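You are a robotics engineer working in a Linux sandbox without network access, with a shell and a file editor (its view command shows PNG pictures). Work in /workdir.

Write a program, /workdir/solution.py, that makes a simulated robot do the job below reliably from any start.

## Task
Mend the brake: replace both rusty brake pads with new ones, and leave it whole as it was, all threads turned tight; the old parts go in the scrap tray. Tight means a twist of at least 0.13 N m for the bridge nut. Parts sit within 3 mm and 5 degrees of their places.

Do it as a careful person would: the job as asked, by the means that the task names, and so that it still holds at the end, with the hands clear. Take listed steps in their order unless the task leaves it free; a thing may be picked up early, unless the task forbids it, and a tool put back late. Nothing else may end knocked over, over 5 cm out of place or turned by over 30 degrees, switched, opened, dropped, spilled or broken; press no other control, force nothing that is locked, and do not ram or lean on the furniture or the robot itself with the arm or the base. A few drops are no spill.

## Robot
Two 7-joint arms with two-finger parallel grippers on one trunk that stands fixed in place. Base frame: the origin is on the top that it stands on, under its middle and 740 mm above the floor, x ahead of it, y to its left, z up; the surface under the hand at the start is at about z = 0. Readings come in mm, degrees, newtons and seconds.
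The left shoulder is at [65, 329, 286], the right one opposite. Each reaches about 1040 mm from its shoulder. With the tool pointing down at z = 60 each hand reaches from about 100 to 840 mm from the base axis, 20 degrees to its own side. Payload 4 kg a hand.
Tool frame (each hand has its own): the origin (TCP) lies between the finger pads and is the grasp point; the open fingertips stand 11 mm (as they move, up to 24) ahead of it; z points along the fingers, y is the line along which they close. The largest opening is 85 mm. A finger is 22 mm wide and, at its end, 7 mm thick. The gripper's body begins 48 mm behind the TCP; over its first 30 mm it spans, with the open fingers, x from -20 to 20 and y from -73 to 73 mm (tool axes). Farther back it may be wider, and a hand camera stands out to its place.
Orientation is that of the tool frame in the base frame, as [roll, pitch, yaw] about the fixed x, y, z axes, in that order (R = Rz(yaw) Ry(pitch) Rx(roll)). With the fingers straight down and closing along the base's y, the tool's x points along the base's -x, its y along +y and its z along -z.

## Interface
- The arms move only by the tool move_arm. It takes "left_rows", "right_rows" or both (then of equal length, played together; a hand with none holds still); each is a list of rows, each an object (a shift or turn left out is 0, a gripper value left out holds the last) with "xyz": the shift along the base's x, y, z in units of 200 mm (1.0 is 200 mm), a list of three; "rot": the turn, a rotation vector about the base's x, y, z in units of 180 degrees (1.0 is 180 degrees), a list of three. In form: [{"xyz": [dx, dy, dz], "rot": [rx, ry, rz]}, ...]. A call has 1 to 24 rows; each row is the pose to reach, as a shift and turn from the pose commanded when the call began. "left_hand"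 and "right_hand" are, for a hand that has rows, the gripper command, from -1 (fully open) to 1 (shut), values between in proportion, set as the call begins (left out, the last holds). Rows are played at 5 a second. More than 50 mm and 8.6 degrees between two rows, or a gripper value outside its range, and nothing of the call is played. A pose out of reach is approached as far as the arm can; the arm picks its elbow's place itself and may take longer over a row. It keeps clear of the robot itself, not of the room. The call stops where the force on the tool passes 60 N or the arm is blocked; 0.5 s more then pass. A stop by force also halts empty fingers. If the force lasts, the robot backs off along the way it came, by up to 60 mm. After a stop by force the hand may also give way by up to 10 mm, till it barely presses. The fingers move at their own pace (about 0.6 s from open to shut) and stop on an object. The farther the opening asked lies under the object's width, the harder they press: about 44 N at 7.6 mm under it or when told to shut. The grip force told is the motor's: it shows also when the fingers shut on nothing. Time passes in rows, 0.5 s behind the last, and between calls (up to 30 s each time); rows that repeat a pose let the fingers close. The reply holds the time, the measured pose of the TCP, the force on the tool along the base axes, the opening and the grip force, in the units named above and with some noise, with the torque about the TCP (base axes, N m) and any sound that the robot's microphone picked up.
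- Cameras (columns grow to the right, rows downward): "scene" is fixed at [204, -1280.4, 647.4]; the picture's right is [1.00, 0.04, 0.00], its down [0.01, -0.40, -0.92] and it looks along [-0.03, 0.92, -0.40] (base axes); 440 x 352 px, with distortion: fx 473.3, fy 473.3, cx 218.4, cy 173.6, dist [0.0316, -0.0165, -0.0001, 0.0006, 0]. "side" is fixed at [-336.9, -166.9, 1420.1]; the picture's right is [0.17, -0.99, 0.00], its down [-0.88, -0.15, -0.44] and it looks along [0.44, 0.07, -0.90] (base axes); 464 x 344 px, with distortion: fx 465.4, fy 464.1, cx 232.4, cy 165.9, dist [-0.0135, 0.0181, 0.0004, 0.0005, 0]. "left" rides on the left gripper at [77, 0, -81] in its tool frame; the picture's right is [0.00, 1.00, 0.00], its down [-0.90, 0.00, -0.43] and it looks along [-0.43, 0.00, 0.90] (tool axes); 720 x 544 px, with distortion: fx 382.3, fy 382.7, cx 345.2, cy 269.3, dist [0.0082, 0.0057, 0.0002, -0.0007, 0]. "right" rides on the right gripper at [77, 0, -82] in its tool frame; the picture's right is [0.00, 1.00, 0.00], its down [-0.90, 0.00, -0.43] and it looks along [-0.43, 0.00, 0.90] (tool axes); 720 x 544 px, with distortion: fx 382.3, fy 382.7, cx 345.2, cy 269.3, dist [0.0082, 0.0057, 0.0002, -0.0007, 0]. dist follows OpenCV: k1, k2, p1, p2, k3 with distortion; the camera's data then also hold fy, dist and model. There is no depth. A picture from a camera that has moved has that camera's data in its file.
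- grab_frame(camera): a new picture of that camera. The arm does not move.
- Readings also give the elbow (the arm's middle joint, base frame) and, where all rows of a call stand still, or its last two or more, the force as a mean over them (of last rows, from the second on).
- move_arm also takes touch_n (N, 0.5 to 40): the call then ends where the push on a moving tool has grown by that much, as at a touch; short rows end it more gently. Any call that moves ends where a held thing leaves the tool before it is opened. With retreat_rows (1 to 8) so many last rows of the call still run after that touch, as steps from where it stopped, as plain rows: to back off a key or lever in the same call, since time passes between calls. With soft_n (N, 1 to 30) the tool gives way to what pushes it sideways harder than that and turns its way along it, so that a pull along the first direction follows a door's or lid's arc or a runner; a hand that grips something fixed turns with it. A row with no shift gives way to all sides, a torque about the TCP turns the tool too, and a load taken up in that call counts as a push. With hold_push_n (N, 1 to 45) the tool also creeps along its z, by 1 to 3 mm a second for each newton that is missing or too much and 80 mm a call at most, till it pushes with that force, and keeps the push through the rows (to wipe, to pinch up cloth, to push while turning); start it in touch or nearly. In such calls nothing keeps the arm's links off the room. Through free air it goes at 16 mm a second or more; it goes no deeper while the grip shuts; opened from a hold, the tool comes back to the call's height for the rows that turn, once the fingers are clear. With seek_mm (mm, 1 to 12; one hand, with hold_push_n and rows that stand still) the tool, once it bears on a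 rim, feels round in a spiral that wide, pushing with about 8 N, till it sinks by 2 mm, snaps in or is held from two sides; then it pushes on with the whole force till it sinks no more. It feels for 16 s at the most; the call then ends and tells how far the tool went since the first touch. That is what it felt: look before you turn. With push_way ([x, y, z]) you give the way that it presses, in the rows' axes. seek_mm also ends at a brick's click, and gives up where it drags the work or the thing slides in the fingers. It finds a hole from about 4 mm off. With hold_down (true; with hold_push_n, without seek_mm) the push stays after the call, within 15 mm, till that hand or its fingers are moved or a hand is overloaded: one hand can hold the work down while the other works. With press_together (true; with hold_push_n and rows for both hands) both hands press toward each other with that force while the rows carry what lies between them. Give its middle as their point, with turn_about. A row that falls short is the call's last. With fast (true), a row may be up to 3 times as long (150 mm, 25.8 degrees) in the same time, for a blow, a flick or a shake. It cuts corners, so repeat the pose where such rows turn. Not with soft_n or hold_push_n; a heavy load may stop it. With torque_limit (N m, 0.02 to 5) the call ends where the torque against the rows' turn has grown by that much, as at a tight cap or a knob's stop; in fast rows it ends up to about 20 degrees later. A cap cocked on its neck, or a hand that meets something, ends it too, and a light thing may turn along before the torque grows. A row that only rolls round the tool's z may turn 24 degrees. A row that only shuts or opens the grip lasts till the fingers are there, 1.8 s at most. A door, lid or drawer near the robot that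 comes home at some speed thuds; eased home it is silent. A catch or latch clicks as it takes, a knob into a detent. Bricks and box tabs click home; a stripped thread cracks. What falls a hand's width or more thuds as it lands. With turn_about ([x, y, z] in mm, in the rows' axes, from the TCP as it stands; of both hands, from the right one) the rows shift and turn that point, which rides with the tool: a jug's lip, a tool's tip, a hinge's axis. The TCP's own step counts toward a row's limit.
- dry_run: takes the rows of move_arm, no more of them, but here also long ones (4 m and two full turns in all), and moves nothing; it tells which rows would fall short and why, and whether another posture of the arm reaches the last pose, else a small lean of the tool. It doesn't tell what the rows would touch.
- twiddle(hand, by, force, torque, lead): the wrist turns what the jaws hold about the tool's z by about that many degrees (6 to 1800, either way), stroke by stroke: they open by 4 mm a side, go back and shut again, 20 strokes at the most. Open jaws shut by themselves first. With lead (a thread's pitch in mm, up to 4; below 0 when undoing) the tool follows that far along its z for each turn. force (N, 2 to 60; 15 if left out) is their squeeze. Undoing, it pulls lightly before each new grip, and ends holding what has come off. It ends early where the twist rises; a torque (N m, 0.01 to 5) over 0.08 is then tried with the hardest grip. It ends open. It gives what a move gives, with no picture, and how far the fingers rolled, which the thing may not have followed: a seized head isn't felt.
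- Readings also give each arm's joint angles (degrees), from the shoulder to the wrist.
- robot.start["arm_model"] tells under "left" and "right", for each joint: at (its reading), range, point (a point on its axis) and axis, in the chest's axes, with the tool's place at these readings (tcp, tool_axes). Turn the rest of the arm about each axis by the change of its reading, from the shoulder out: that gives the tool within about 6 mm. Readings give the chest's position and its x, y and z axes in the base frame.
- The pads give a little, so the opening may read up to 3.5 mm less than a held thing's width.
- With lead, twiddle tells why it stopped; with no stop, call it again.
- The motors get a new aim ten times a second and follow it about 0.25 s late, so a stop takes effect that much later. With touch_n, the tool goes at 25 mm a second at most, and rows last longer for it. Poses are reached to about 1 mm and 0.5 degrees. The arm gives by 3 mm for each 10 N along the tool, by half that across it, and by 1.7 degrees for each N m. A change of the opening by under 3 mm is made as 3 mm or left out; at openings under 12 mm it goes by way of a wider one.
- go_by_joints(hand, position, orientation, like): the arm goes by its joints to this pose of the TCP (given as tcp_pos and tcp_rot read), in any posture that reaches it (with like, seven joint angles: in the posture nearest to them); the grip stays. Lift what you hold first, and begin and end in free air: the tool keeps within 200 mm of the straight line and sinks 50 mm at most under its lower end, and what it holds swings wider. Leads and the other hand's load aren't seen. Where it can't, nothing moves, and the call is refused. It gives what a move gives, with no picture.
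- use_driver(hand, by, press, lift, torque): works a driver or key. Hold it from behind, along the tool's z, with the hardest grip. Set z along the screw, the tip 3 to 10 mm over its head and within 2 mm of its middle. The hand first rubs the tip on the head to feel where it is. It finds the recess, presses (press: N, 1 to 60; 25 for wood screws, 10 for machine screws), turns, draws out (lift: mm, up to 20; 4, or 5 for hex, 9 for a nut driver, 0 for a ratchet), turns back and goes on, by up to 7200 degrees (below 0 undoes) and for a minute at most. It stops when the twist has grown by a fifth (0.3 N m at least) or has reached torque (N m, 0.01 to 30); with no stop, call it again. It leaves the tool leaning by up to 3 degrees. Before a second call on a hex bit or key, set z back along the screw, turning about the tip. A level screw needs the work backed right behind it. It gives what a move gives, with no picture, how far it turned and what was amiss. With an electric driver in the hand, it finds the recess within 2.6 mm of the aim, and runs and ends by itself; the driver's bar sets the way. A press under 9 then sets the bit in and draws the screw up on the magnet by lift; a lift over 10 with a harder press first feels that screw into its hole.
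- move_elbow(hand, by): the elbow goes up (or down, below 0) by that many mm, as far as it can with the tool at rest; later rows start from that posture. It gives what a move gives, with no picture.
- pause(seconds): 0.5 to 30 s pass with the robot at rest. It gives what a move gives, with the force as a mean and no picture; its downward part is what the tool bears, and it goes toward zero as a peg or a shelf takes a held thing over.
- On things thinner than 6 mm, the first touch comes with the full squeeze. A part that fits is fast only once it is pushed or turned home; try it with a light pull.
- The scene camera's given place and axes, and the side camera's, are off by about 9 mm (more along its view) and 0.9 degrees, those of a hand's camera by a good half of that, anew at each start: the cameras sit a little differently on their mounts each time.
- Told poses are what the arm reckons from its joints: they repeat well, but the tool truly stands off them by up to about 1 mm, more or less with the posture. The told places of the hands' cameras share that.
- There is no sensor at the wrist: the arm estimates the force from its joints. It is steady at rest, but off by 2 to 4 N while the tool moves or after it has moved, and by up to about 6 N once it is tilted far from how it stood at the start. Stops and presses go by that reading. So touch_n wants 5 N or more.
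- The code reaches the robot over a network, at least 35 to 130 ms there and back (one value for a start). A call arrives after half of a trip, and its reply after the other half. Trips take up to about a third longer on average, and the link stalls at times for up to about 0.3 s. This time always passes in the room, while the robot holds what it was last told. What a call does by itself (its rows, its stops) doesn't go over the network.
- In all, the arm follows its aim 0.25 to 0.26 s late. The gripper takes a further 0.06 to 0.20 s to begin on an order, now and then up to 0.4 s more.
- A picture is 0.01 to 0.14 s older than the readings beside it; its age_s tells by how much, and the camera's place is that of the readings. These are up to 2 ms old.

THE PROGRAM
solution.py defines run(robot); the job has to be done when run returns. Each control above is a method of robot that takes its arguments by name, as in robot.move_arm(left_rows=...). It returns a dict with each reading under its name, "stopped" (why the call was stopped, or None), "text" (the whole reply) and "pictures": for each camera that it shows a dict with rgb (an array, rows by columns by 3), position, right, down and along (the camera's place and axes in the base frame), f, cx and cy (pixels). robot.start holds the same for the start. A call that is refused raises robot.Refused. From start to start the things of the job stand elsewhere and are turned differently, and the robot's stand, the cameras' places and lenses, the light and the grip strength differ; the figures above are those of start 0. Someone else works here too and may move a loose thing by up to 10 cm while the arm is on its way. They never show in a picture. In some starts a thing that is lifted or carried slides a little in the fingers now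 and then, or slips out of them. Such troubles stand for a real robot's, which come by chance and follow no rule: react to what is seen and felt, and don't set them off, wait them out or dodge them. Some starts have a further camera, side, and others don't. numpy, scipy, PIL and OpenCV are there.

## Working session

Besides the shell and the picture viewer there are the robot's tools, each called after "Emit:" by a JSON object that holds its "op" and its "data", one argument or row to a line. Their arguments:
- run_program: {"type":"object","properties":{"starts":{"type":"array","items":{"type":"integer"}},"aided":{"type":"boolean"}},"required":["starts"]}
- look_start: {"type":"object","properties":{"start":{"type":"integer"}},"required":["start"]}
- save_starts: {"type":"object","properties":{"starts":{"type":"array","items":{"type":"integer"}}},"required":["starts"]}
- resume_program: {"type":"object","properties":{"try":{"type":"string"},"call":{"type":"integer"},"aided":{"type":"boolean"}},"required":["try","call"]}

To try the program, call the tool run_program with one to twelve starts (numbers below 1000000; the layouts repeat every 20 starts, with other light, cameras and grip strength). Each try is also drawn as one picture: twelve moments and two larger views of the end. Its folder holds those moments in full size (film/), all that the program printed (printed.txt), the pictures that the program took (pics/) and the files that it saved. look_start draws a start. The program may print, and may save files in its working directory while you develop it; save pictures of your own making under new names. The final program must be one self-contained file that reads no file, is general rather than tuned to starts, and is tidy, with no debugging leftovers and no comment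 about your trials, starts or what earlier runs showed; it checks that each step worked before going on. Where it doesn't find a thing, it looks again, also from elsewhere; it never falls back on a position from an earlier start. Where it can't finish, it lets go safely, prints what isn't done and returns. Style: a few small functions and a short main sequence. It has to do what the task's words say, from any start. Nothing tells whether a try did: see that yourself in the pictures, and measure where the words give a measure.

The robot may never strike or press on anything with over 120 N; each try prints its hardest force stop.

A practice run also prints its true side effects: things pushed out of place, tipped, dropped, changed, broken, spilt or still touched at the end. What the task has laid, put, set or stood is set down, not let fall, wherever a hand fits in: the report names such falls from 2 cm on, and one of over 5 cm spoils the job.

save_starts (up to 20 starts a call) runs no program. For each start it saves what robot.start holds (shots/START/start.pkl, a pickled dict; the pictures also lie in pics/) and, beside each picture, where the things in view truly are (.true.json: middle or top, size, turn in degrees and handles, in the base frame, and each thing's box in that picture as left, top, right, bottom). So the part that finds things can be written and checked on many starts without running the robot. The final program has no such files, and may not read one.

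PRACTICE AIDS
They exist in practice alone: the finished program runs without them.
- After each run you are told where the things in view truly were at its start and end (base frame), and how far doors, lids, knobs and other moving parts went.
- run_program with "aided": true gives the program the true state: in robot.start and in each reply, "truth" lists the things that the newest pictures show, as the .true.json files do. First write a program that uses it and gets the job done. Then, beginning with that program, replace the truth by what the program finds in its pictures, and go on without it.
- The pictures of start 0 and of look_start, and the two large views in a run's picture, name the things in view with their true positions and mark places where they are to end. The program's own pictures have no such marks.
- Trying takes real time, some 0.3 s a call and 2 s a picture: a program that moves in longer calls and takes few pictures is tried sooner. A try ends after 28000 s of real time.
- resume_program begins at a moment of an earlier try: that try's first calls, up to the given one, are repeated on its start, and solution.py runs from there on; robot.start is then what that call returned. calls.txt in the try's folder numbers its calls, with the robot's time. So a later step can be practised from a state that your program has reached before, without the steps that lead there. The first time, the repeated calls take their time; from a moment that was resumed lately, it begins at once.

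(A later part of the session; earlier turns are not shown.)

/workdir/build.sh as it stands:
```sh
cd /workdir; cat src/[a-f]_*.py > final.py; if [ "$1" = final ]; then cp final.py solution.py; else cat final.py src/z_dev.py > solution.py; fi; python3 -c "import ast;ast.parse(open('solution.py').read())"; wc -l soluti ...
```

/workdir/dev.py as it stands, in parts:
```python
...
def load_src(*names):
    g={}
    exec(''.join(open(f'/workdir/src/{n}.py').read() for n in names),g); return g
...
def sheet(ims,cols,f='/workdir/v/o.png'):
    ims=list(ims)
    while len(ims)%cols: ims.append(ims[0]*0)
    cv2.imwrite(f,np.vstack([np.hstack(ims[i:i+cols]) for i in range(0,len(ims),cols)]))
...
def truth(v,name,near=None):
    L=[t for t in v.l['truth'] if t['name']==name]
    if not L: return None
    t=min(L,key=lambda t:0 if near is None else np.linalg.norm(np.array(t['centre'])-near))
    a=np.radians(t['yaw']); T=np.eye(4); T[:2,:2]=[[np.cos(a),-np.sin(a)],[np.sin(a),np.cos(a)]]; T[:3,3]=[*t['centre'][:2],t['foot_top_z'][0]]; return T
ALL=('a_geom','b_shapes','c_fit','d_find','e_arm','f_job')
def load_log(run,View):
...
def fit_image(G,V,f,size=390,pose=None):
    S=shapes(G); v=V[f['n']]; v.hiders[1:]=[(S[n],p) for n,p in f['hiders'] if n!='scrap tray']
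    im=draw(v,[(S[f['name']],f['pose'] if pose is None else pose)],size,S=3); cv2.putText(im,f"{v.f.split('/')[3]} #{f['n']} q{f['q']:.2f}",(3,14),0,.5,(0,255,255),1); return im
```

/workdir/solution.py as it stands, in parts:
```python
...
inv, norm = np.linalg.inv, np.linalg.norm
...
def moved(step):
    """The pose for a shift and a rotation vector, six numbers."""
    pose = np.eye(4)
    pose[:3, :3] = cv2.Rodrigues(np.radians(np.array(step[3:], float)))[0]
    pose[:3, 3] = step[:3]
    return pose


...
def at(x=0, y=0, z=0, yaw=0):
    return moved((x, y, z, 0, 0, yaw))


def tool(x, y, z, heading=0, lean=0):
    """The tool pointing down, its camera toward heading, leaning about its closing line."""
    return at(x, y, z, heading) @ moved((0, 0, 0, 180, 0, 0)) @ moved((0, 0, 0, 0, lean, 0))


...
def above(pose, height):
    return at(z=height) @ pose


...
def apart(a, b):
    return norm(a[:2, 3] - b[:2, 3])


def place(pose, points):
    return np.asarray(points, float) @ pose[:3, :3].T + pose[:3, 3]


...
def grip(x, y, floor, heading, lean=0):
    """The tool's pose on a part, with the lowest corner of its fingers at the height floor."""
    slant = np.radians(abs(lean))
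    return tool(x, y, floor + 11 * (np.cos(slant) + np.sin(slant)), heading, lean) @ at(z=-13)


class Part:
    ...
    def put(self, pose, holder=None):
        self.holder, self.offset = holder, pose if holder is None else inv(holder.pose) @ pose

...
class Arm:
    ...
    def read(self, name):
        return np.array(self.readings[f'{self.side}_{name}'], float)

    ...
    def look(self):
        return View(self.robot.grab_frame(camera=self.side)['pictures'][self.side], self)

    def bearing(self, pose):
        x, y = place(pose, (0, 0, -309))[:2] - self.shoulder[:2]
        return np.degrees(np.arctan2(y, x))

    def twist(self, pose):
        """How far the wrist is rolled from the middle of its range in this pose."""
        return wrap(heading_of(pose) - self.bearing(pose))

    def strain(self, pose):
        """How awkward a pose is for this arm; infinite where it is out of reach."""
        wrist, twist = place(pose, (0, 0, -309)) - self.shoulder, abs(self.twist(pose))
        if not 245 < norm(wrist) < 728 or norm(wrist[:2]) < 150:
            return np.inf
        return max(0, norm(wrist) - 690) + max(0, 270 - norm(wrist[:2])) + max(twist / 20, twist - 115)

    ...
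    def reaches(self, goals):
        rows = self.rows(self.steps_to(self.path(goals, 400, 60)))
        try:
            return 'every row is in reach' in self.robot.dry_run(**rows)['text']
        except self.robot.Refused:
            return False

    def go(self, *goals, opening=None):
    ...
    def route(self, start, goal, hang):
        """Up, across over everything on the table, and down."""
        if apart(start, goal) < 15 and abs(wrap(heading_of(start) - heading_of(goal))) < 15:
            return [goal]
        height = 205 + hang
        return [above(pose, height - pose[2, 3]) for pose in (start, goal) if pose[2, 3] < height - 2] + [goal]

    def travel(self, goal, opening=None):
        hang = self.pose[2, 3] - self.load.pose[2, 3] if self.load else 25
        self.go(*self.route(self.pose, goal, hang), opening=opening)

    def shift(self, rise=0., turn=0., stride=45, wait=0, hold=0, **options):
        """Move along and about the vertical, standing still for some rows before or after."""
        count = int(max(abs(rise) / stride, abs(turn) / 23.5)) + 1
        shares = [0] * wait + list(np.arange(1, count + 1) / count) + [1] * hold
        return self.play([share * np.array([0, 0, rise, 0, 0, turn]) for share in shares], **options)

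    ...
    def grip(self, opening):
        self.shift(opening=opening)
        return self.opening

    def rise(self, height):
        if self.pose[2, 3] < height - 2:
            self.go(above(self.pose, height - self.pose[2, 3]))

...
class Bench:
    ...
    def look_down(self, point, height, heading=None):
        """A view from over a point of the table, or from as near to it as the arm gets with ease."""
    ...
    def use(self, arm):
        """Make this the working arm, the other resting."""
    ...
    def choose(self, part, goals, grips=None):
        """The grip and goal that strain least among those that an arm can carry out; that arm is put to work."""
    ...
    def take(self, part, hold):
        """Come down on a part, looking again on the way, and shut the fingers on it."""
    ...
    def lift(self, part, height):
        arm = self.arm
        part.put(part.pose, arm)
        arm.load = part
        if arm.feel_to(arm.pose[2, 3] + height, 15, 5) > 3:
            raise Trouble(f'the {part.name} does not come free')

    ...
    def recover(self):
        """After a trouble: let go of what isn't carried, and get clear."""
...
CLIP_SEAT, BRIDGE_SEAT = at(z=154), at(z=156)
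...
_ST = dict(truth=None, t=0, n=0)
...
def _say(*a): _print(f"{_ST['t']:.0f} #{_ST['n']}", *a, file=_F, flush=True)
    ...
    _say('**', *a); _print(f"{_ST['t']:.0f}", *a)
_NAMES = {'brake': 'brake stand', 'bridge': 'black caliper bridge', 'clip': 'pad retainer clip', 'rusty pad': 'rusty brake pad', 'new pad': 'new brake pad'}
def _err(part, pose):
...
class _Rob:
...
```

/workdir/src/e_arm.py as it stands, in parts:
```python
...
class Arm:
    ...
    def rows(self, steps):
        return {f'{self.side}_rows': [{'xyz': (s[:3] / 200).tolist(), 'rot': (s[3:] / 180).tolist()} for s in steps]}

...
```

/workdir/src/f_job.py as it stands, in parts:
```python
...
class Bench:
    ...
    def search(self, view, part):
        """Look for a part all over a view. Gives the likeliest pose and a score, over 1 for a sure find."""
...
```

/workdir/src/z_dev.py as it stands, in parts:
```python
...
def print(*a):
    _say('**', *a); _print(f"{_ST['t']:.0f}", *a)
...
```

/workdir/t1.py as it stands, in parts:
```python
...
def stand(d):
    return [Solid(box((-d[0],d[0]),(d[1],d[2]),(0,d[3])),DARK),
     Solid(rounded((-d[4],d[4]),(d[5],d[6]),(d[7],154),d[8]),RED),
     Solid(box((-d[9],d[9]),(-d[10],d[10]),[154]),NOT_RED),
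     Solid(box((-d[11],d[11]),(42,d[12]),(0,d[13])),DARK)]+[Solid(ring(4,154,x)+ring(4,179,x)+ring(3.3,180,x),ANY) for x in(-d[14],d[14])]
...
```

```bash
cd /workdir; for s in 4 6 7 8; do echo "=== $s"; grep -n "slipped\|MOVED" runs/013_start$s/trace.txt | cut -c1-200; done; grep -h MOVED runs/013_start*/trace.txt; grep "  load" runs/013_start*/trace.txt | sed 's/runs.013_start//; s/.trace.txt//' | python3 -c "
import sys,re,numpy as np
for l in sys.stdin:
    v=np.array(re.search(r'\[(.*?)\]',l).group(1).split(),float)
    if abs(v[:3]).max()>2.5 or abs(v[3:]).max()>2.5: print(l.rstrip())
"
```

```text
=== 4
55:291 #123 ** the bridge slipped out of the fingers
=== 6
41:255 #104 ** the bridge nut slipped out of the fingers
55:282 #127 ** the bridge slipped out of the fingers
=== 7
67:320 #141 ** the clip slipped out of the fingers
=== 8
67:311 #142 ** the clip slipped out of the fingers
11:500 #289   load bridge [-0.9 -0.6 -2.5 -0.1  4.4 -0.1] err [-1.   1.5  2.3] 0.3 TILT 7
11:501 #291   load bridge [-0.6 -0.8 -3.4 -0.2  6.1 -0. ] err [-0.9  1.   0.7] 0.4 TILT 2
13:321 #146   load clip [-1.2 -0.8 -5.5 -0.1  0.4 -0.3] err [-0.6  2.9 -1.4] -0.3 TILT 3
13:345 #167   load rusty pad [-1.7 -0.5 -2.9 -0.2  0.9 -0.1] err [-0.6  1.9  1.7] -0.4 TILT 1
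13:367 #186   load rusty pad [ 2.6 -0.2  0.4 -0.1 -2.   0. ] err [-0.1  1.3 -0.4] -0.6
14:436 #231   load new pad [ 5.4 -0.8 -1.4 -0.3 -3.5  0. ] err [ 0.8 -4.4 -1.5] -0.4
14:437 #233   load new pad [ 5.4 -0.9 -1.4 -0.4 -3.5  0.1] err [ 0.5 -4.1 -2.5] -0.2 TILT 4
14:454 #242   load new pad [ 4.  -1.  -0.8 -0.4 -2.4  0.1] err [-0.1 -4.2 -1.5] -0.4 TILT 4
14:455 #244   load new pad [ 3.1 -1.   0.2 -0.4 -1.7  0.2] err [-0.2 -2.8  0. ] -0.3 TILT 3
14:471 #254   load new pad [ 2.7 -1.1  0.4 -0.4 -1.5  0.3] err [-0.  -2.9  0.3] -0.6 TILT 3
14:472 #256   load new pad [ 2.8 -1.1  0.4 -0.3 -1.6  0.3] err [ 0.3 -3.1 -0.5] -0.1 TILT 3
2:346 #168   load rusty pad [  0.6   0.6 -15.9   0.3  -0.4   0.1] err [0.2 0.3 1.3] 0.6 TILT 1
2:424 #241   load new pad [-2.7  0.6 -5.   0.2  1.8  0. ] err [-0.9 -2.1 -4.9] -0.4
2:425 #243   load new pad [-2.2  0.7 -4.7  0.3  1.9  0. ] err [-0.7 -1.  -4.9] -0.6 TILT 2
3:414 #219   load new pad [ 3.  -0.4 -1.1 -0.1 -1.5  0.1] err [-0.5 -4.  -1.2] -0.1
3:433 #233   load new pad [ 2.6 -0.4 -0.6 -0.1 -1.2  0.4] err [-1.1 -3.6 -0.4] -0.4
6:309 #149   load bridge [ 0.8 -0.2 -1.6 -0.1 -2.8 -0.2] err [-0.5  0.2  0.8] 0.1 TILT 177
6:332 #168   load clip [-1.2 -0.  -6.9 -0.1  5.4  0.1] err [ 0.2  0.6 -0.9] -0.8 TILT 4
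6:378 #208   load rusty pad [-0.7  0.  -4.6  0.1 -0.   0. ] err [ 0.2 -1.4  1.1] -0.1
9:605 #334   load new pad [-1.8 -0.4  1.  -0.1  2.6 -0.1] err [-6.4 -7.8  0.8] 179.5 TILT 1
9:630 #344   load new pad [-2.3 -0.4  1.  -0.   2.9 -0.1] err [-5.9 -7.6  0.3] 180.0 TILT 1
9:631 #346   load new pad [-2.2 -0.4  0.9 -0.   2.9 -0.1] err [-6.5 -7.2  0.7] -179.9 TILT 1
9:670 #360   load new pad [-2.9 -0.4  0.8  0.   3.4 -0.1] err [5.5 6.6 0.2] -179.6 TILT 1
9:764 #405   load new pad [ 2.7  0.7  0.7  0.3 -2.  -0.2] err [-8.1 -4.9  0. ] 179.5
9:765 #407   load new pad [ 2.7  0.7  0.4  0.3 -2.1 -0.2] err [-8.2 -5.  -0. ] 180.0 TILT 1
9:804 #421   load new pad [ 3.6  0.5  0.5  0.3 -2.8 -0.2] err [ 6.8  5.4 -0.4] 179.7
9:900 #477   load new pad [-2.8 -0.   0.2 -0.1  2.5 -0.1] err [-5.6 -6.8  0.6] -180.0
9:901 #479   load new pad [-2.7 -0.1  0.2 -0.1  2.4 -0.1] err [-5.2 -6.7  0.3] -179.5 TILT 1
9:940 #493   load new pad [-3.2 -0.1  0.1 -0.1  2.8 -0.1] err [ 5.2  7.3 -0.2] -179.7 TILT 1
```

```bash
cd /workdir && cat > slips.py <<'E'
import pickle,sys,glob,numpy as np
np.set_printoptions(precision=1,suppress=True,linewidth=220)
for run in sys.argv[1:]:
    L=pickle.load(open(f'runs/{run}/log.pkl','rb')); E=[e for e in L['events'] if 'left_tcp_pos' in e['r']]
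    for i,e in enumerate(E):
        if 'left the tool' in (e['r']['stopped'] or ''):
            side='right' if 'right_rows' in e['kw'] else 'left'
            print('==',run)
            for f in E[i-2:i+1]:
                r=f['r']; rows=f['kw'].get(side+'_rows'); print(' ',f['n'],r['t'],rows and (rows[0],np.array(rows[1]['xyz'])*200),np.array(r[side+'_tcp_pos']),'F',np.array(r[side+'_force']),'w',r[side+'_gripper_width'],(r['stopped'] or '')[:70])
E
python3 slips.py $(ls runs | grep 013_)
```

```text
== 013_start4
  121 287.9 (1, array([-0.4, -0. ,  0.7])) [297.4 -87.5 182.5] F [-0.5 -0.6 -0.8] w 34.4 
  122 289.1 (1, array([0., 0., 0.])) [297.4 -87.6 182.4] F [-0.2 -0.8 -0.8] w 22.0 
  123 290.9 (8, array([ 0.,  0., 38.])) [297.6 -87.3 215.5] F [-0.4 -0.5 -0.2] w 0.0 stopped in row 8 (left hand): the held thing left the tool; the comman
== 013_start6
  102 251.6 (3, array([0. , 0. , 3.5])) [198.9 -96.8 206.5] F [ 0.1  1.6 -3.9] w 16.6 
  103 252.9 (4, array([ 0.,  0., 15.])) [198.9 -96.6 222.1] F [ 0.6  2.3 -3.2] w 16.6 
  104 255.0 (13, array([ 171.1,  186.4, -134.5])) [332.3  49.2 232.7] F [ 0.   0.8 -2.2] w 0.0 stopped in row 8 (left hand): the held thing left the tool; the comman
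== 013_start6
  125 278.2 (1, array([0., 0., 0.])) [199.6 -23.3 182.8] F [-0.3  2.2 -4. ] w 21.8 
  126 280.4 (8, array([ 0.,  0., 38.])) [199.1 -23.5 220.7] F [ 1.2  1.1 -4.4] w 21.8 
  127 281.8 (11, array([ 239.9,  121.9, -134.4])) [339.   47.9 231.8] F [ 0.5  1.4 -1.8] w 0.0 stopped in row 5 (left hand): the held thing left the tool; the comman
== 013_start7
  139 316.7 (1, array([ 0.1,  0.8, -0.1])) [199.8 123.5 179. ] F [-1.2  1.6  1.5] w 34.1 
  140 317.9 (1, array([0., 0., 0.])) [199.6 123.4 179. ] F [-1.1  1.5  1.2] w 20.0 
  141 319.9 (8, array([ 0.,  0., 38.])) [200.  123.6 216.7] F [ 1.3  0.8 -1.1] w 0.0 stopped in row 8 (left hand): the held thing left the tool; the comman
== 013_start8
  140 308.0 (1, array([-0.6,  0.5,  0.4])) [249.3 172.7 179. ] F [-0.8 -1.3 -0.5] w 33.6 
  141 309.2 (1, array([0., 0., 0.])) [249.3 172.9 178.8] F [-0.7 -1.4  0. ] w 20.0 
  142 310.8 (8, array([ 0.,  0., 38.])) [248.9 173.7 206.5] F [-0.2 -0.8 -0.7] w 0.0 stopped in row 6 (left hand): the held thing left the tool; the comman
```

```bash
cd /workdir && grep "new pad\|calibrated" runs/013_start9/trace.txt | grep -v HELD | sed -n 1,40p | cut -c1-130 | tail -26; grep "choose" runs/013_start1[45]/trace.txt | grep "new pad" | cut -c1-150; python3 - <<'E'
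from dev import *
G=load_src(*ALL); ims=[]
L,V=load_log('013_start6',G['View'])
fs=[f for f in L['fits'] if f['name']=='bridge' and not f['held'] and f['n']>127]
ims+=[fit_image(G,V,fs[-1],390)]
fs=[f for f in L['fits'] if f['name']=='bridge nut' and not f['held'] and 104<f['n']<120]
ims+=[fit_image(G,V,max(fs,key=lambda f:f['q']),390)]
L,V=load_log('013_start2',G['View'])
fs=[f for f in L['fits'] if f['name']=='bridge' and not f['held'] and f['pose'][2,3]<10]
ims+=[fit_image(G,V,fs[-1],390)]
L,V=load_log('013_start9',G['View'])
fs=[f for f in L['fits'] if f['name']=='new pad' and not f['held'] and f['pose'][2,3]<10 and f['n']<300]
ims+=[fit_image(G,V,fs[-1],390)]
sheet(ims,4)
E
```

```text
407 #217   fit new pad z190 q0.78 d[-0.4 -0.1 -0.   0.   0.  -0.1] err [-0.1  1.1 -0. ] -1.4
408 #219   fit new pad z118 q0.86 d[-0.4  0.1 -0.   0.   0.   0.3] err [-0.2  1.5 -0. ] -1.0
413 #223 took new pad 4.8 [ 2.4 -0.2 -0.3]
418 #226   load new pad [ 0.6  0.1  0.1  0.  -0.6 -0. ] err [-0.8  0.7 -0.6] -0.3
419 #228   load new pad [ 0.9 -0.   0.2 -0.  -0.9 -0. ] err [-1.1  0.8  0.1] -0.5 TILT 1
425 #232 inserted new pad 111.6 [ 0.5 -0.9 -1. ]
427 #235   fit new pad z233 q0.77 d[-0.7  0.5  0.   0.   0.  -1. ] err [-0.9  0.8 -0.1] -1.4
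427 #235 ===== mount new pad cpu 6
429 #237   fit new pad z400 q0.39 d[ -2.7  -3.4  -0.    0.    0.  -10.1] err [-7.2 -3.1 -0. ] -179.1
429 #237   fit new pad z400 q0.75 d[  4.4   2.9  -0.    0.    0.  -11.4] err [ 0.4  1.  -0. ] -0.4
431 #239   fit new pad z239 q0.56 d[-0.1 -0.5  0.   0.   0.  -1.7] err [-7.7 -3.2  0. ] 179.3
431 #239   fit new pad z239 q0.54 d[ 0.2  0.5  0.   0.   0.  -1.9] err [0.2 1.2 0. ] -0.9
431 #240 choose right new pad [ -0.  -5.  71.   0. 180.   0.] twist -67 -87 goal [  0.  12. 111.]
432 #242   fit new pad z189 q0.58 d[ 0.5 -0.1  0.   0.   0.  -0.1] err [-7.8 -2.7  0. ] 179.1
433 #244   fit new pad z119 q0.58 d[ 0.  -0.2  0.   0.   0.  -0.3] err [-7.7 -2.6  0. ] 178.8
438 #248 took new pad 4.8 [ 1.6 -0.7 -0.1]
442 #251   load new pad [ 1.1  0.4  0.2  0.2 -0.9 -0.1] err [-8.  -5.2  0.2] 179.5
443 #253   load new pad [ 0.6  0.5  0.2  0.2 -0.4 -0.1] err [-7.5 -5.9 -0.4] 179.4 TILT 1
467 #262   load new pad [ 1.6  0.5 -0.2  0.3 -0.8 -0.1] err [-7.7 -5.  -0.7] 179.8
468 #264   load new pad [ 1.6  0.5 -0.3  0.3 -0.8 -0.2] err [-7.7 -5.1 -1.2] 179.6
493 #273   load new pad [ 1.7  0.5 -0.2  0.3 -0.8 -0.2] err [-8.  -4.8 -1. ] -179.8
494 #275   load new pad [ 1.6  0.5 -0.2  0.3 -0.7 -0.2] err [-7.9 -5.1 -0.8] 179.7
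517 #282 ** the new pad does not go into its seat
532 #289   load new pad [ 2.1  0.3 -0.3  0.3 -1.  -0.2] err [ 7.3  5.9 -1. ] 179.7
538 #294 set new pad [-190.  140.    0.]
562 #311 choose left new pad [  0.  -4.  71. 180.   0.   0.] twist -1 -167 goal [  0.  12. 111.]
runs/013_start14/trace.txt:423 #220 choose right new pad [ -6.  -5.  73.   0. 150.   0.] twist 33 12 goal [ -0. -12. 111.]
runs/013_start15/trace.txt:362 #194 choose left new pad [  0.  -4.  71. 180.   0.   0.] twist -12 -18 goal [  0. -12. 111.]
```

View /workdir/v/o.png

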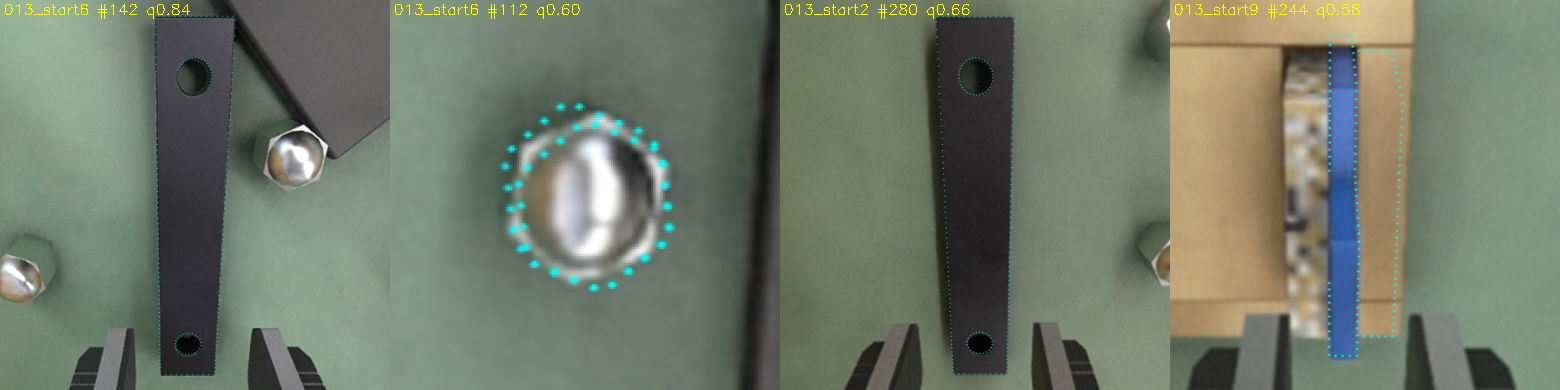

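```bash
cd /workdir && cat > collect_tail.py <<'E'

# ======== collection of fallen parts (development only)
_rng = np.random.default_rng()
def _truth_pose(t): return at(*t['centre'][:2], t['foot_top_z'][0], t['yaw'])
def _survey(bench, name, near):
    arm = bench.arm
    bench.look_down(near, 400)
    L = [t for t in _ST['truth'] if t['name'] == name and t['centre'] not in _ST.setdefault('old', [])]
    if not L: _say('DROP unseen', name); return
    t = min(L, key=lambda t: norm(np.array(t['centre'][:2]) - near[:2])); _ST['old'].append(t['centre'])
    _say('DROP', t, 'rel', np.round(place(inv(bench.stand.pose), t['centre'])))
    c = np.array(t['centre'], float); _ST['step'] = 'fallen ' + name + ' ' + ' '.join(map(str, t['centre']))
    rel = place(inv(bench.stand.pose), c); low = 240 if abs(rel[0]) < 170 and abs(rel[1]) < 150 else 150
    try:
        bench.look_down(c, 260)
        for tw in (-90, 0, 90):
            h = arm.bearing(at(*c)) + tw
            arm.travel(tool(c[0], c[1], low, h), 85); arm.look()
    except Trouble as e: _say('survey', e); bench.recover()
def _drop(bench, part, goal):
    arm = bench.arm
    spot = _ST['spots'].pop(0)
    p = place(bench.stand.pose, (*spot, 0)); h = arm.bearing(at(*p)) + _rng.uniform(-90, 90)
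    hang = arm.pose[2, 3] - part.pose[2, 3]
    arm.travel(tool(p[0], p[1], hang + 205, h))
    if abs(spot[1]) > 140: arm.go(tool(p[0], p[1], hang + _rng.uniform(60, 200), h) @ moved((0, 0, 0, *_rng.uniform(-28, 28, 2), 0)))
    arm.load = None; part.put(at(1000, 0, 0)); part.lost = True
    arm.shift(hold=4, opening=60)
    arm.go(tool(p[0], p[1], 300, h))
    _survey(bench, _NAMES.get(part.name, part.name), p)
def _probe(bench):
    for arm in bench.arms:
        bench.use(arm)
        for pad in _ST['pads']:
            ok = []
            for h in (0, 180, 90, 270):
                for lean in (0, -15, 15, -30, 30):
                    g = pad @ grip(0, -4.5, 47, h, lean)
                    way = above(g, 30) @ at(z=-80)
                    if arm.reaches(arm.route(arm.pose, way, 25) + [above(g, 30), g]): ok.append((h, lean, round(arm.twist(g)), round(min(arm.strain(g), 999))))
            _say('PROBE', arm.side, pad[:2, 3], ok)
def run(robot):
    np.set_printoptions(suppress=True, linewidth=200)
    try:
        bench = Bench(_Rob(robot)); bench.use(bench.arms[0])
        bench.look_down(place(bench.stand.pose, (170, 0, 0)), 420, bench.arm.bearing(bench.stand.pose) + 150)
        _ST['pads'] = [_truth_pose(t) for t in _ST['truth'] if t['name'] == 'new brake pad']
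        _probe(bench); bench.use(bench.arms[0])
        _ST['spots'] = [(-40, 190), (_rng.uniform(-70, 30), _rng.uniform(25, 75)), (-130, 250), (-130, 160), (-250, 200), (_rng.uniform(-60, 0), _rng.uniform(40, 110)), (-60, 290), (-200, 290)]
        Bench.set_down = _drop
        for step in [*[(remove_nut, nut) for nut in bench.nuts], (park, bench.bridge), (park, bench.clip), *[(scrap, pad) for pad in bench.old_pads]]:
            _say('=====', step[1].name)
            try: step[0](bench, step[1])
            except Trouble as e:
                _say('**', e); p = step[1].pose[:3, 3]; bench.recover()
                if 'slipped' not in str(e): raise
                _survey(bench, _NAMES.get(step[1].name, step[1].name), p)
                if apart(step[1].pose, bench.stand.pose) < 10 and step[1] in (bench.bridge, bench.clip):
                    step[1].put(bench.stand.pose @ (BRIDGE_SEAT if step[1] is bench.bridge else CLIP_SEAT), bench.stand); step[1].lost = False; step[0](bench, step[1])
        for pad, pose in zip(bench.new_pads, _ST['pads']): pad.put(pose)
        for pad in bench.new_pads:
            hold, goal = bench.choose(pad, [bench.stand.pose @ at(-60, 250, 0, y) for y in (0, 180)])
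            bench.take(pad, hold); bench.lift(pad, 25)
            if pad is bench.new_pads[1] and _rng.random() < .7:
                bench.arm.shift(_rng.uniform(0, 120)); bench.arm.load = None; bench.arm.shift(hold=4, opening=30); p = pad.pose[:3, 3]; bench.arm.rise(300); _survey(bench, 'new brake pad', p)
            else: _drop(bench, pad, goal)
    except Exception: _say(_tb.format_exc())
    finally: _pk.dump(_LOG, open('log.pkl', 'wb'))
E
sh build.sh; cat collect_tail.py >> solution.py; python3 -c "import ast;ast.parse(open('solution.py').read())"
```

```text
1016 solution.py
```

Emit:
{"op": "run_program", "data": {
  "starts": [0,5,6,10,13,14,15,17],
  "aided": true
}}

```text
start 0: the program ran to its end; ended at 565 s after 380 calls; force stops 0; side effects: bk old0 was dropped, not set down; bk old1 was dropped, not set down; picture: runs/014_start0/film.png
truly, at the start (base frame, mm): new brake pad middle [193.0, -154.0, 42.0], turned -68.0 degrees; new brake pad middle [245.0, -133.0, 42.0], turned -68.0 degrees; pad retainer clip middle [250.0, 50.0, 164.0], turned -90.0 degrees; black caliper bridge middle [250.0, 50.0, 162.0], turned -90.0 degrees; bridge nut middle [250.0, 97.0, 180.0], turned -90.0 degrees; bridge nut middle [250.0, 3.0, 180.0], turned -90.0 degrees; rusty brake pad middle [238.0, 50.0, 145.0], turned -90.0 degrees; rusty brake pad middle [262.0, 50.0, 145.0], turned 90.0 degrees; scrap top [260.0, 320.0, 4.0], turned -90.0 degrees; brake stand middle [255.0, 50.0, 90.0], turned -90.0 degrees; scrap tray middle [260.0, 320.0, 18.0], turned -90.0 degrees; slotted pad block middle [219.0, -143.0, 11.0], turned -68.0 degrees; black spin-on filter middle [600.0, 470.0, 41.0], turned -90.0 degrees
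truly, at the end (base frame, mm): new brake pad middle [622.0, 185.0, 7.0], turned 46.0 degrees; new brake pad middle [254.0, -158.0, 56.0], turned -89.0 degrees; pad retainer clip middle [478.0, 225.0, 10.0], turned 20.0 degrees; black caliper bridge middle [540.0, 161.0, 6.0], turned -11.0 degrees; bridge nut middle [562.0, 88.0, 9.0], turned 67.0 degrees; bridge nut middle [423.0, 120.0, 9.0], turned 127.0 degrees; rusty brake pad middle [466.0, 227.0, 36.0], turned -78.0 degrees; rusty brake pad middle [451.0, 54.0, 7.0], turned 111.0 degrees; scrap top [260.0, 320.0, 4.0], turned -90.0 degrees; slotted pad block middle [221.0, -152.0, 11.0], turned -74.0 degrees; brake stand middle [254.0, 49.0, 90.0], turned -90.0 degrees; brake leaflet middle [445.0, -350.0, 133.0], turned -93.0 degrees

start 5: the program ran to its end; ended at 580 s after 382 calls; force stops 0; side effects: bk pad0 on the floor; bk old0 was dropped, not set down; bk old1 was dropped, not set down; picture: runs/014_start5/film.png
truly, at the start (base frame, mm): new brake pad middle [294.0, -207.0, 42.0], turned -67.0 degrees; new brake pad middle [346.0, -185.0, 42.0], turned -67.0 degrees; pad retainer clip middle [250.0, 50.0, 164.0], turned -90.0 degrees; black caliper bridge middle [250.0, 50.0, 162.0], turned -90.0 degrees; bridge nut middle [250.0, 97.0, 180.0], turned -90.0 degrees; bridge nut middle [250.0, 3.0, 180.0], turned -90.0 degrees; rusty brake pad middle [238.0, 50.0, 145.0], turned -90.0 degrees; rusty brake pad middle [262.0, 50.0, 145.0], turned 90.0 degrees; scrap top [260.0, 320.0, 4.0], turned -90.0 degrees; brake stand middle [255.0, 50.0, 90.0], turned -90.0 degrees; slotted pad block middle [320.0, -196.0, 11.0], turned -67.0 degrees; scrap tray middle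 [260.0, 320.0, 18.0], turned -90.0 degrees
truly, at the end (base frame, mm): new brake pad middle [192.0, 712.0, -733.0], turned -166.0 degrees; new brake pad middle [345.0, -182.0, 42.0], turned -66.0 degrees; pad retainer clip middle [445.0, 220.0, 18.0], turned -1.0 degrees; black caliper bridge middle [495.0, 194.0, 6.0], turned 84.0 degrees; bridge nut middle [537.0, 144.0, 9.0], turned 115.0 degrees; bridge nut middle [397.0, -65.0, 9.0], turned 46.0 degrees; rusty brake pad middle [610.0, 381.0, 7.0], turned -173.0 degrees; rusty brake pad middle [390.0, -11.0, 7.0], turned 24.0 degrees; scrap top [260.0, 320.0, 4.0], turned -90.0 degrees; slotted pad block middle [320.0, -195.0, 11.0], turned -66.0 degrees; brake leaflet middle [531.0, -344.0, 133.0], turned -85.0 degrees; brake stand middle [254.0, 50.0, 90.0], turned -90.0 degrees

start 6: the program ran to its end; ended at 510 s after 363 calls; force stops 0; side effects: bk old0 was dropped, not set down; bk old1 was dropped, not set down; picture: runs/014_start6/film.png
truly, at the start (base frame, mm): new brake pad middle [49.0, -226.0, 42.0], turned -84.0 degrees; new brake pad middle [105.0, -220.0, 42.0], turned -84.0 degrees; pad retainer clip middle [200.0, -50.0, 164.0], turned -90.0 degrees; black caliper bridge middle [200.0, -50.0, 162.0], turned -90.0 degrees; bridge nut middle [200.0, -3.0, 180.0], turned -90.0 degrees; bridge nut middle [200.0, -97.0, 180.0], turned -90.0 degrees; rusty brake pad middle [188.0, -50.0, 145.0], turned -90.0 degrees; rusty brake pad middle [212.0, -50.0, 145.0], turned 90.0 degrees; scrap top [210.0, 220.0, 4.0], turned -90.0 degrees; brake stand middle [205.0, -50.0, 90.0], turned -90.0 degrees; brake leaflet middle [414.0, -434.0, 133.0], turned -96.0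 degrees
truly, at the end (base frame, mm):

start 10: the program ran to its end; ended at 511 s after 356 calls; force stops 0; side effects: bk pad0 is still touched; bk old1 was dropped, not set down; picture: runs/014_start10/film.png
truly, at the start (base frame, mm): new brake pad middle [201.0, -160.0, 42.0], turned -74.0 degrees; new brake pad middle [255.0, -144.0, 42.0], turned -74.0 degrees; pad retainer clip middle [350.0, 100.0, 164.0], turned -90.0 degrees; black caliper bridge middle [350.0, 100.0, 162.0], turned -90.0 degrees; bridge nut middle [350.0, 147.0, 180.0], turned -90.0 degrees; bridge nut middle [350.0, 53.0, 180.0], turned -90.0 degrees; rusty brake pad middle [338.0, 100.0, 145.0], turned -90.0 degrees; rusty brake pad middle [362.0, 100.0, 145.0], turned 90.0 degrees; scrap top [360.0, 370.0, 4.0], turned -90.0 degrees; brake stand middle [355.0, 100.0, 90.0], turned -90.0 degrees; brake leaflet middle [551.0, -243.0, 133.0], turned -88.0 degrees; scrap tray middle [360.0, 370.0, 18.0], turned -90.0 degrees; slotted pad block middle [228.0, -152.0, 11.0], turned -74.0 degrees
truly, at the end (base frame, mm): new brake pad middle [635.0, 164.0, 225.0], turned -61.0 degrees; new brake pad middle [255.0, -144.0, 42.0], turned -73.0 degrees; pad retainer clip middle [584.0, 212.0, 10.0], turned -5.0 degrees; black caliper bridge middle [632.0, 232.0, 11.0], turned -7.0 degrees; bridge nut middle [446.0, 47.0, 9.0], turned -48.0 degrees; bridge nut middle [518.0, 131.0, 12.0], turned -49.0 degrees; rusty brake pad middle [554.0, 414.0, 7.0], turned -129.0 degrees; rusty brake pad middle [481.0, 194.0, 12.0], turned 40.0 degrees; scrap top [360.0, 370.0, 4.0], turned -90.0 degrees; brake stand middle [355.0, 100.0, 90.0], turned -90.0 degrees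; black spin-on filter middle [700.0, 520.0, 41.0], turned -90.0 degrees; scrap tray middle [360.0, 370.0, 18.0], turned -90.0 degrees

start 13: the program ran to its end; ended at 468 s after 299 calls; force stops 0; side effects: bk stand was pushed out of place; picture: runs/014_start13/film.png
truly, at the start (base frame, mm): new brake pad middle [180.0, -322.0, 42.0], turned -111.0 degrees; new brake pad middle [232.0, -343.0, 42.0], turned -111.0 degrees; pad retainer clip middle [150.0, -100.0, 164.0], turned -90.0 degrees; black caliper bridge middle [150.0, -100.0, 162.0], turned -90.0 degrees; bridge nut middle [150.0, -53.0, 180.0], turned -90.0 degrees; bridge nut middle [150.0, -147.0, 180.0], turned -90.0 degrees; rusty brake pad middle [138.0, -100.0, 145.0], turned -90.0 degrees; rusty brake pad middle [162.0, -100.0, 145.0], turned 90.0 degrees; scrap top [160.0, 170.0, 4.0], turned -90.0 degrees; brake leaflet middle [435.0, -503.0, 133.0], turned -85.0 degrees; slotted pad block middle [206.0, -333.0, 11.0], turned -111.0 degrees; brake stand middle [155.0, -100.0, 90.0], turned -90.0 degrees
truly, at the end (base frame, mm): new brake pad middle [180.0, -322.0, 42.0], turned -111.0 degrees; new brake pad middle [232.0, -343.0, 42.0], turned -111.0 degrees; pad retainer clip middle [321.0, 122.0, 10.0], turned 160.0 degrees; black caliper bridge middle [445.0, 10.0, 6.0], turned -153.0 degrees; bridge nut middle [298.0, 39.0, 9.0], turned 48.0 degrees; bridge nut middle [249.0, -28.0, 163.0], turned 94.0 degrees; rusty brake pad middle [203.0, -20.0, 145.0], turned -72.0 degrees; rusty brake pad middle [225.0, -13.0, 145.0], turned 108.0 degrees; scrap top [157.0, 184.0, 4.0], turned -85.0 degrees; brake stand middle [218.0, -14.0, 90.0], turned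 -73.0 degrees; scrap tray middle [157.0, 184.0, 18.0], turned -85.0 degrees; slotted pad block middle [206.0, -333.0, 11.0], turned -111.0 degrees

start 14: the program ran to its end; ended at 507 s after 345 calls; force stops 0; side effects: bk old0 on the floor; bk old0 was dropped, not set down; bk old1 was dropped, not set down; picture: runs/014_start14/film.png
truly, at the start (base frame, mm): new brake pad middle [94.0, -185.0, 42.0], turned -52.0 degrees; new brake pad middle [138.0, -151.0, 42.0], turned -52.0 degrees; pad retainer clip middle [200.0, 50.0, 164.0], turned -90.0 degrees; black caliper bridge middle [200.0, 50.0, 162.0], turned -90.0 degrees; bridge nut middle [200.0, 97.0, 180.0], turned -90.0 degrees; bridge nut middle [200.0, 3.0, 180.0], turned -90.0 degrees; rusty brake pad middle [188.0, 50.0, 145.0], turned -90.0 degrees; rusty brake pad middle [212.0, 50.0, 145.0], turned 90.0 degrees; scrap top [210.0, 320.0, 4.0], turned -90.0 degrees; black spin-on filter middle [550.0, 470.0, 41.0], turned -90.0 degrees; brake stand middle [205.0, 50.0, 90.0], turned -90.0 degrees; caliper paint can middle [530.0, 600.0, 63.0], turned -90.0 degrees; brake leaflet middle [489.0, -233.0, 133.0], turned -92.0 degrees
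truly, at the end (base frame, mm): new brake pad middle [396.0, 93.0, 13.0], turned -48.0 degrees; new brake pad middle [216.0, -115.0, 7.0], turned -15.0 degrees; pad retainer clip middle [402.0, 188.0, 10.0], turned 28.0 degrees; black caliper bridge middle [365.0, 70.0, 6.0], turned -45.0 degrees; bridge nut middle [500.0, 192.0, 9.0], turned 122.0 degrees; bridge nut middle [272.0, 58.0, 17.0], turned 170.0 degrees; rusty brake pad middle [623.0, 458.0, -733.0], turned -120.0 degrees; rusty brake pad middle [259.0, -54.0, 15.0], turned -147.0 degrees; scrap top [210.0, 320.0, 4.0], turned -90.0 degrees; brake stand middle [204.0, 51.0, 90.0], turned -90.0 degrees; slotted pad block middle [116.0, -168.0, 11.0], turned -52.0 degrees; brake leaflet middle [489.0, -233.0, 133.0], turned -92.0 degrees

start 15: the program ran to its end; ended at 488 s after 344 calls; force stops 0; side effects: bk old0 was dropped, not set down; bk old1 was dropped, not set down; picture: runs/014_start15/film.png
truly, at the start (base frame, mm): new brake pad middle [155.0, -284.0, 42.0], turned -88.0 degrees; new brake pad middle [211.0, -282.0, 42.0], turned -88.0 degrees; pad retainer clip middle [200.0, -50.0, 164.0], turned -90.0 degrees; black caliper bridge middle [200.0, -50.0, 162.0], turned -90.0 degrees; bridge nut middle [200.0, -3.0, 180.0], turned -90.0 degrees; bridge nut middle [200.0, -97.0, 180.0], turned -90.0 degrees; rusty brake pad middle [188.0, -50.0, 145.0], turned -90.0 degrees; rusty brake pad middle [212.0, -50.0, 145.0], turned 90.0 degrees; scrap top [210.0, 220.0, 4.0], turned -90.0 degrees; brake stand middle [205.0, -50.0, 90.0], turned -90.0 degrees; brake leaflet middle [442.0, -341.0, 133.0], turned -87.0 degrees; scrap tray middle [210.0,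 220.0, 18.0], turned -90.0 degrees; slotted pad block middle [183.0, -283.0, 11.0], turned -88.0 degrees
truly, at the end (base frame, mm): new brake pad middle [155.0, -284.0, 42.0], turned -88.0 degrees; new brake pad middle [211.0, -282.0, 42.0], turned -88.0 degrees; pad retainer clip middle [374.0, 34.0, 10.0], turned -120.0 degrees; black caliper bridge middle [442.0, 45.0, 6.0], turned -114.0 degrees; bridge nut middle [487.0, 35.0, 9.0], turned -105.0 degrees; bridge nut middle [238.0, -30.0, 166.0], turned 52.0 degrees; rusty brake pad middle [578.0, 242.0, 7.0], turned 71.0 degrees; rusty brake pad middle [311.0, -286.0, 7.0], turned 143.0 degrees; brake leaflet middle [446.0, -342.0, 133.0], turned -87.0 degrees; slotted pad block middle [183.0, -283.0, 11.0], turned -88.0 degrees; brake stand middle [204.0, -50.0, 90.0], turned -90.0 degrees

start 17: the program ran to its end; ended at 11 s after 3 calls; force stops 0; side effects: none; picture: runs/014_start17/film.png
truly, at the start (base frame, mm): new brake pad middle [240.0, -332.0, 42.0], turned -90.0 degrees; new brake pad middle [296.0, -333.0, 42.0], turned -90.0 degrees; pad retainer clip middle [200.0, -50.0, 164.0], turned -90.0 degrees; black caliper bridge middle [200.0, -50.0, 162.0], turned -90.0 degrees; bridge nut middle [200.0, -3.0, 180.0], turned -90.0 degrees; bridge nut middle [200.0, -97.0, 180.0], turned -90.0 degrees; rusty brake pad middle [188.0, -50.0, 145.0], turned -90.0 degrees; rusty brake pad middle [212.0, -50.0, 145.0], turned 90.0 degrees; scrap top [210.0, 220.0, 4.0], turned -90.0 degrees; brake leaflet middle [511.0, -357.0, 133.0], turned -89.0 degrees; slotted pad block middle [268.0, -332.0, 11.0], turned -90.0 degrees; black spin-on filter middle [550.0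, 370.0, 41.0], turned -90.0 degrees; brake stand middle [205.0, -50.0, 90.0], turned -90.0 degrees
truly, at the end (base frame, mm): new brake pad middle [240.0, -332.0, 42.0], turned -90.0 degrees; new brake pad middle [296.0, -333.0, 42.0], turned -90.0 degrees; pad retainer clip middle [200.0, -50.0, 164.0], turned -90.0 degrees; black caliper bridge middle [200.0, -50.0, 162.0], turned -90.0 degrees; bridge nut middle [200.0, -3.0, 180.0], turned -90.0 degrees; bridge nut middle [200.0, -97.0, 180.0], turned -90.0 degrees; rusty brake pad middle [188.0, -50.0, 145.0], turned -90.0 degrees; rusty brake pad middle [212.0, -50.0, 145.0], turned 90.0 degrees; scrap top [210.0, 220.0, 4.0], turned -90.0 degrees; black spin-on filter middle [550.0, 370.0, 41.0], turned -90.0 degrees; brake stand middle [205.0, -50.0, 90.0], turned -90.0 degrees
```

```bash
cd /workdir && grep -h "PROBE" runs/014_start{6,13,14,15}/trace.txt | cut -d' ' -f4- | sed 's/, /,/g' | cut -c1-330; for s in 0 5 6 10 13 14 15; do echo == $s; grep "DROP\|\*\*\|MOVED\|survey" runs/014_start$s/trace.txt | sed "s/'size': [^]]*\], //; s/'centre': [^]]*\], //; s/{'name': //; s/'//g; s/\.0\b//g; s/foot_top_z/z/" | cut -c1-130; done; tail -12 runs/014_start17/trace.txt | cut -c1-250
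```

```text
left [  49. -226.] [(0,30,11,1)]
left [ 105. -220.] [(0,30,3,0),(180,-15,-178,63),(180,-30,-177,62),(90,-15,83,4),(90,-30,76,4)]
right [  49. -226.] [(0,30,179,64),(180,-30,-1,0)]
right [ 105. -220.] [(0,30,-170,55),(180,-30,10,1),(90,-30,-28,34),(270,30,152,70)]
left [ 180. -322.] [(180,-15,145,30),(180,-30,140,25),(90,0,59,3)]
left [ 232. -343.] [(180,0,145,43),(180,-15,141,26),(180,-30,136,21),(90,0,55,15),(90,15,61,3)]
right [ 180. -322.] [(180,-30,25,32),(270,30,168,54)]
right [ 232. -343.] [(180,-30,36,4),(270,15,167,74),(270,30,170,55)]
left [  94. -185.] [(0,0,35,2),(0,15,41,2),(90,0,125,10),(90,-15,117,6),(90,-30,108,5)]
left [ 138. -151.] [(0,0,30,1),(0,-15,26,1),(0,15,35,2),(0,-30,23,1),(0,30,42,2),(90,0,120,6),(90,-15,111,6),(90,15,127,12),(90,-30,101,5)]
right [  94. -185.] [(0,30,-157,42),(180,-30,23,1),(90,-15,-27,999),(90,-30,-20,1),(270,15,153,999),(270,30,160,45)]
right [ 138. -151.] [(0,15,-138,47),(0,30,-147,32),(180,-15,42,26),(180,-30,33,2),(90,-15,-22,3),(90,-30,-17,1),(270,15,158,46),(270,30,163,48)]
left [ 155. -284.] [(90,-15,76,4),(90,-30,70,3)]
left [ 211. -282.] [(0,0,-11,1),(0,15,-13,1),(0,30,-15,1),(180,0,169,54),(180,-15,167,52),(180,-30,165,50),(90,0,79,4),(90,-15,72,4),(90,-30,65,3)]
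right [ 155. -284.] [(90,-30,-11,16),(270,30,169,69)]
right [ 211. -282.] [(0,30,-145,46),(180,-30,35,18),(90,-15,-12,37),(90,-30,-9,0),(270,15,168,90),(270,30,171,56)]
== 0
210 #162 DROP bridge nut, yaw: 63, tilt: 90, z: [-4, 21]} rel [-42. 311.   9.]
341 #217 DROP bridge nut, yaw: 127, tilt: 90, z: [-4, 21]} rel [-71. 173.   9.]
379 #243 DROP black caliper bridge, yaw: -17, tilt: 0, z: [0, 12]} rel [-107.  289.    6.]
418 #270 DROP pad retainer clip, yaw: 20, tilt: 0, z: [0, 20]} rel [-177.  228.   10.]
456 #299 DROP rusty brake pad, yaw: -78, tilt: 0, z: [2, 70]} rel [-178.  217.   37.]
490 #325 DROP rusty brake pad, yaw: 111, tilt: 90, z: [0, 14]} rel [ -6. 202.   7.]
524 #349 DROP new brake pad, yaw: 46, tilt: 90, z: [0, 14]} rel [-138.  372.    7.]
547 #369 MOVED slotted pad block [219, -143, 11] [221, -152, 11] -74
552 #372 DROP new brake pad, yaw: -89, tilt: 0, z: [22, 90]} rel [207.   7.  56.]
== 5
212 #162 DROP bridge nut, yaw: 115, tilt: 90, z: [-4, 21]} rel [-95. 287.   9.]
341 #217 DROP bridge nut, yaw: 122, tilt: 90, z: [-4, 21]} rel [ 94. 137.  10.]
380 #243 DROP black caliper bridge, yaw: 83, tilt: 0, z: [0, 12]} rel [-145.  246.    6.]
418 #270 DROP pad retainer clip, yaw: 10, tilt: 6, z: [0, 37]} rel [-149.  202.   19.]
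459 #299 DROP rusty brake pad, yaw: -173, tilt: 90, z: [0, 14]} rel [-332.  360.    8.]
503 #327 DROP rusty brake pad, yaw: 24, tilt: 90, z: [0, 14]} rel [ 60. 142.   7.]
536 #351 DROP new brake pad, yaw: -67, tilt: 0, z: [8, 76]} rel [235.  98.  42.]
567 #374 DROP new brake pad, yaw: -66, tilt: 0, z: [8, 76]} rel [232.  97.  42.]
== 6
201 #162 DROP bridge nut, yaw: -62, tilt: 90, z: [0, 17]} rel [ 78. 168.   9.]
329 #216 DROP bridge nut, yaw: 102, tilt: 90, z: [-4, 21]} rel [ 27. 156.   9.]
364 #242 DROP black caliper bridge, yaw: -25, tilt: 180, z: [0, 12]} rel [-96. 228.   6.]
398 #268 DROP pad retainer clip, yaw: -149, tilt: 180, z: [0, 20]} rel [-78. 166.  10.]
438 #296 DROP rusty brake pad, yaw: -25, tilt: 90, z: [0, 14]} rel [-335.  199.    7.]
471 #322 DROP unseen rusty brake pad
491 #343 DROP unseen new brake pad
510 #363 DROP unseen new brake pad
== 10
208 #164 DROP bridge nut, yaw: -48, tilt: 90, z: [-4, 21]} rel [54. 94.  9.]
336 #218 DROP bridge nut, yaw: -10, tilt: 0, z: [0, 24]} rel [-29. 128.  13.]
370 #244 DROP black caliper bridge, yaw: -7, tilt: 90, z: [0, 22]} rel [-129.  284.   11.]
405 #271 DROP pad retainer clip, yaw: 2, tilt: 0, z: [0, 20]} rel [-103.  231.   10.]
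447 #309 DROP rusty brake pad, yaw: -129, tilt: 90, z: [0, 14]} rel [-313.  206.    7.]
484 #336 DROP rusty brake pad, yaw: 40, tilt: 90, z: [-1, 25]} rel [-93. 132.  12.]
== 13
220 #166 DROP bridge nut, yaw: 58, tilt: 90, z: [-4, 21]} rel [-114.   97.    9.]
348 #216 ** the bridge nut slipped out of the fingers
359 #222 DROP bridge nut, yaw: 15, tilt: 90, z: [154, 171]} rel [ 26.  39. 163.]
394 #248 DROP black caliper bridge, yaw: -153, tilt: 180, z: [0, 12]} rel [-110.  295.    6.]
420 #269 MOVED brake stand [154, -99, 90] [218, -14, 90] -73
420 #269 MOVED scrap tray [160, 170, 18] [157, 184, 18] -85
423 #270 ** the clip slipped out of the fingers
437 #276 DROP pad retainer clip, yaw: 160, tilt: 90, z: [0, 20]} rel [-222.  171.   10.]
458 #291 ** the rusty pad is not where it was
    r = old(*a, **k); after(r, *a, **k); return r
== 14
216 #162 DROP bridge nut, yaw: 104, tilt: 90, z: [-4, 21]} rel [-121.  284.    9.]
344 #217 DROP bridge nut, yaw: -148, tilt: 90, z: [8, 25]} rel [-7. 72. 17.]
377 #243 DROP unseen black caliper bridge
399 #261 DROP unseen pad retainer clip
426 #281 DROP unseen rusty brake pad
446 #298 DROP unseen rusty brake pad
466 #314 DROP new brake pad, yaw: -48, tilt: 78, z: [-1, 27]} rel [-43. 197.  14.]
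496 #337 DROP new brake pad, yaw: -15, tilt: 90, z: [0, 14]} rel [166.  18.   8.]
== 15
205 #163 DROP bridge nut, yaw: -139, tilt: 90, z: [0, 17]} rel [-90. 274.   9.]
336 #217 DROP bridge nut, yaw: 53, tilt: 0, z: [154, 178]} rel [-20.  34. 166.]
369 #244 DROP black caliper bridge, yaw: -114, tilt: 180, z: [0, 12]} rel [-96. 243.   6.]
401 #270 DROP pad retainer clip, yaw: -120, tilt: 0, z: [0, 20]} rel [-84. 175.  10.]
440 #298 DROP rusty brake pad, yaw: 71, tilt: 90, z: [0, 14]} rel [-293.  379.    7.]
469 #321 MOVED brake leaflet [442, -341, 133] [446, -342, 133] -87
474 #324 DROP rusty brake pad, yaw: 143, tilt: 90, z: [0, 14]} rel [235. 113.   7.]
    r = old(*a, **k); after(r, *a, **k); return r
    bench = Bench(_Rob(robot)); bench.use(bench.arms[0])
                                ~~~~~~~~~^^^^^^^^^^^^^^^
  File "solution.py", line 660, in use
    self.arms[1 - self.arms.index(arm)].fold(True)
    ~~~~~~~~~~~~~~~~~~~~~~~~~~~~~~~~~~~~~~~~^^^^^^
  File "solution.py", line 508, in fold
    self.go(at(*way[0][:3, 3] - self.pose[:3, 3]) @ self.pose, *way)
    ~~~~~~~^^^^^^^^^^^^^^^^^^^^^^^^^^^^^^^^^^^^^^^^^^^^^^^^^^^^^^^^^
  File "solution.py", line 457, in go
    raise Trouble(f'the {self.side} arm did not get to {now[-1][:3, 3].round()}')
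<run_path>.Trouble: the right arm did not get to [ -10. -520.  460.]
```

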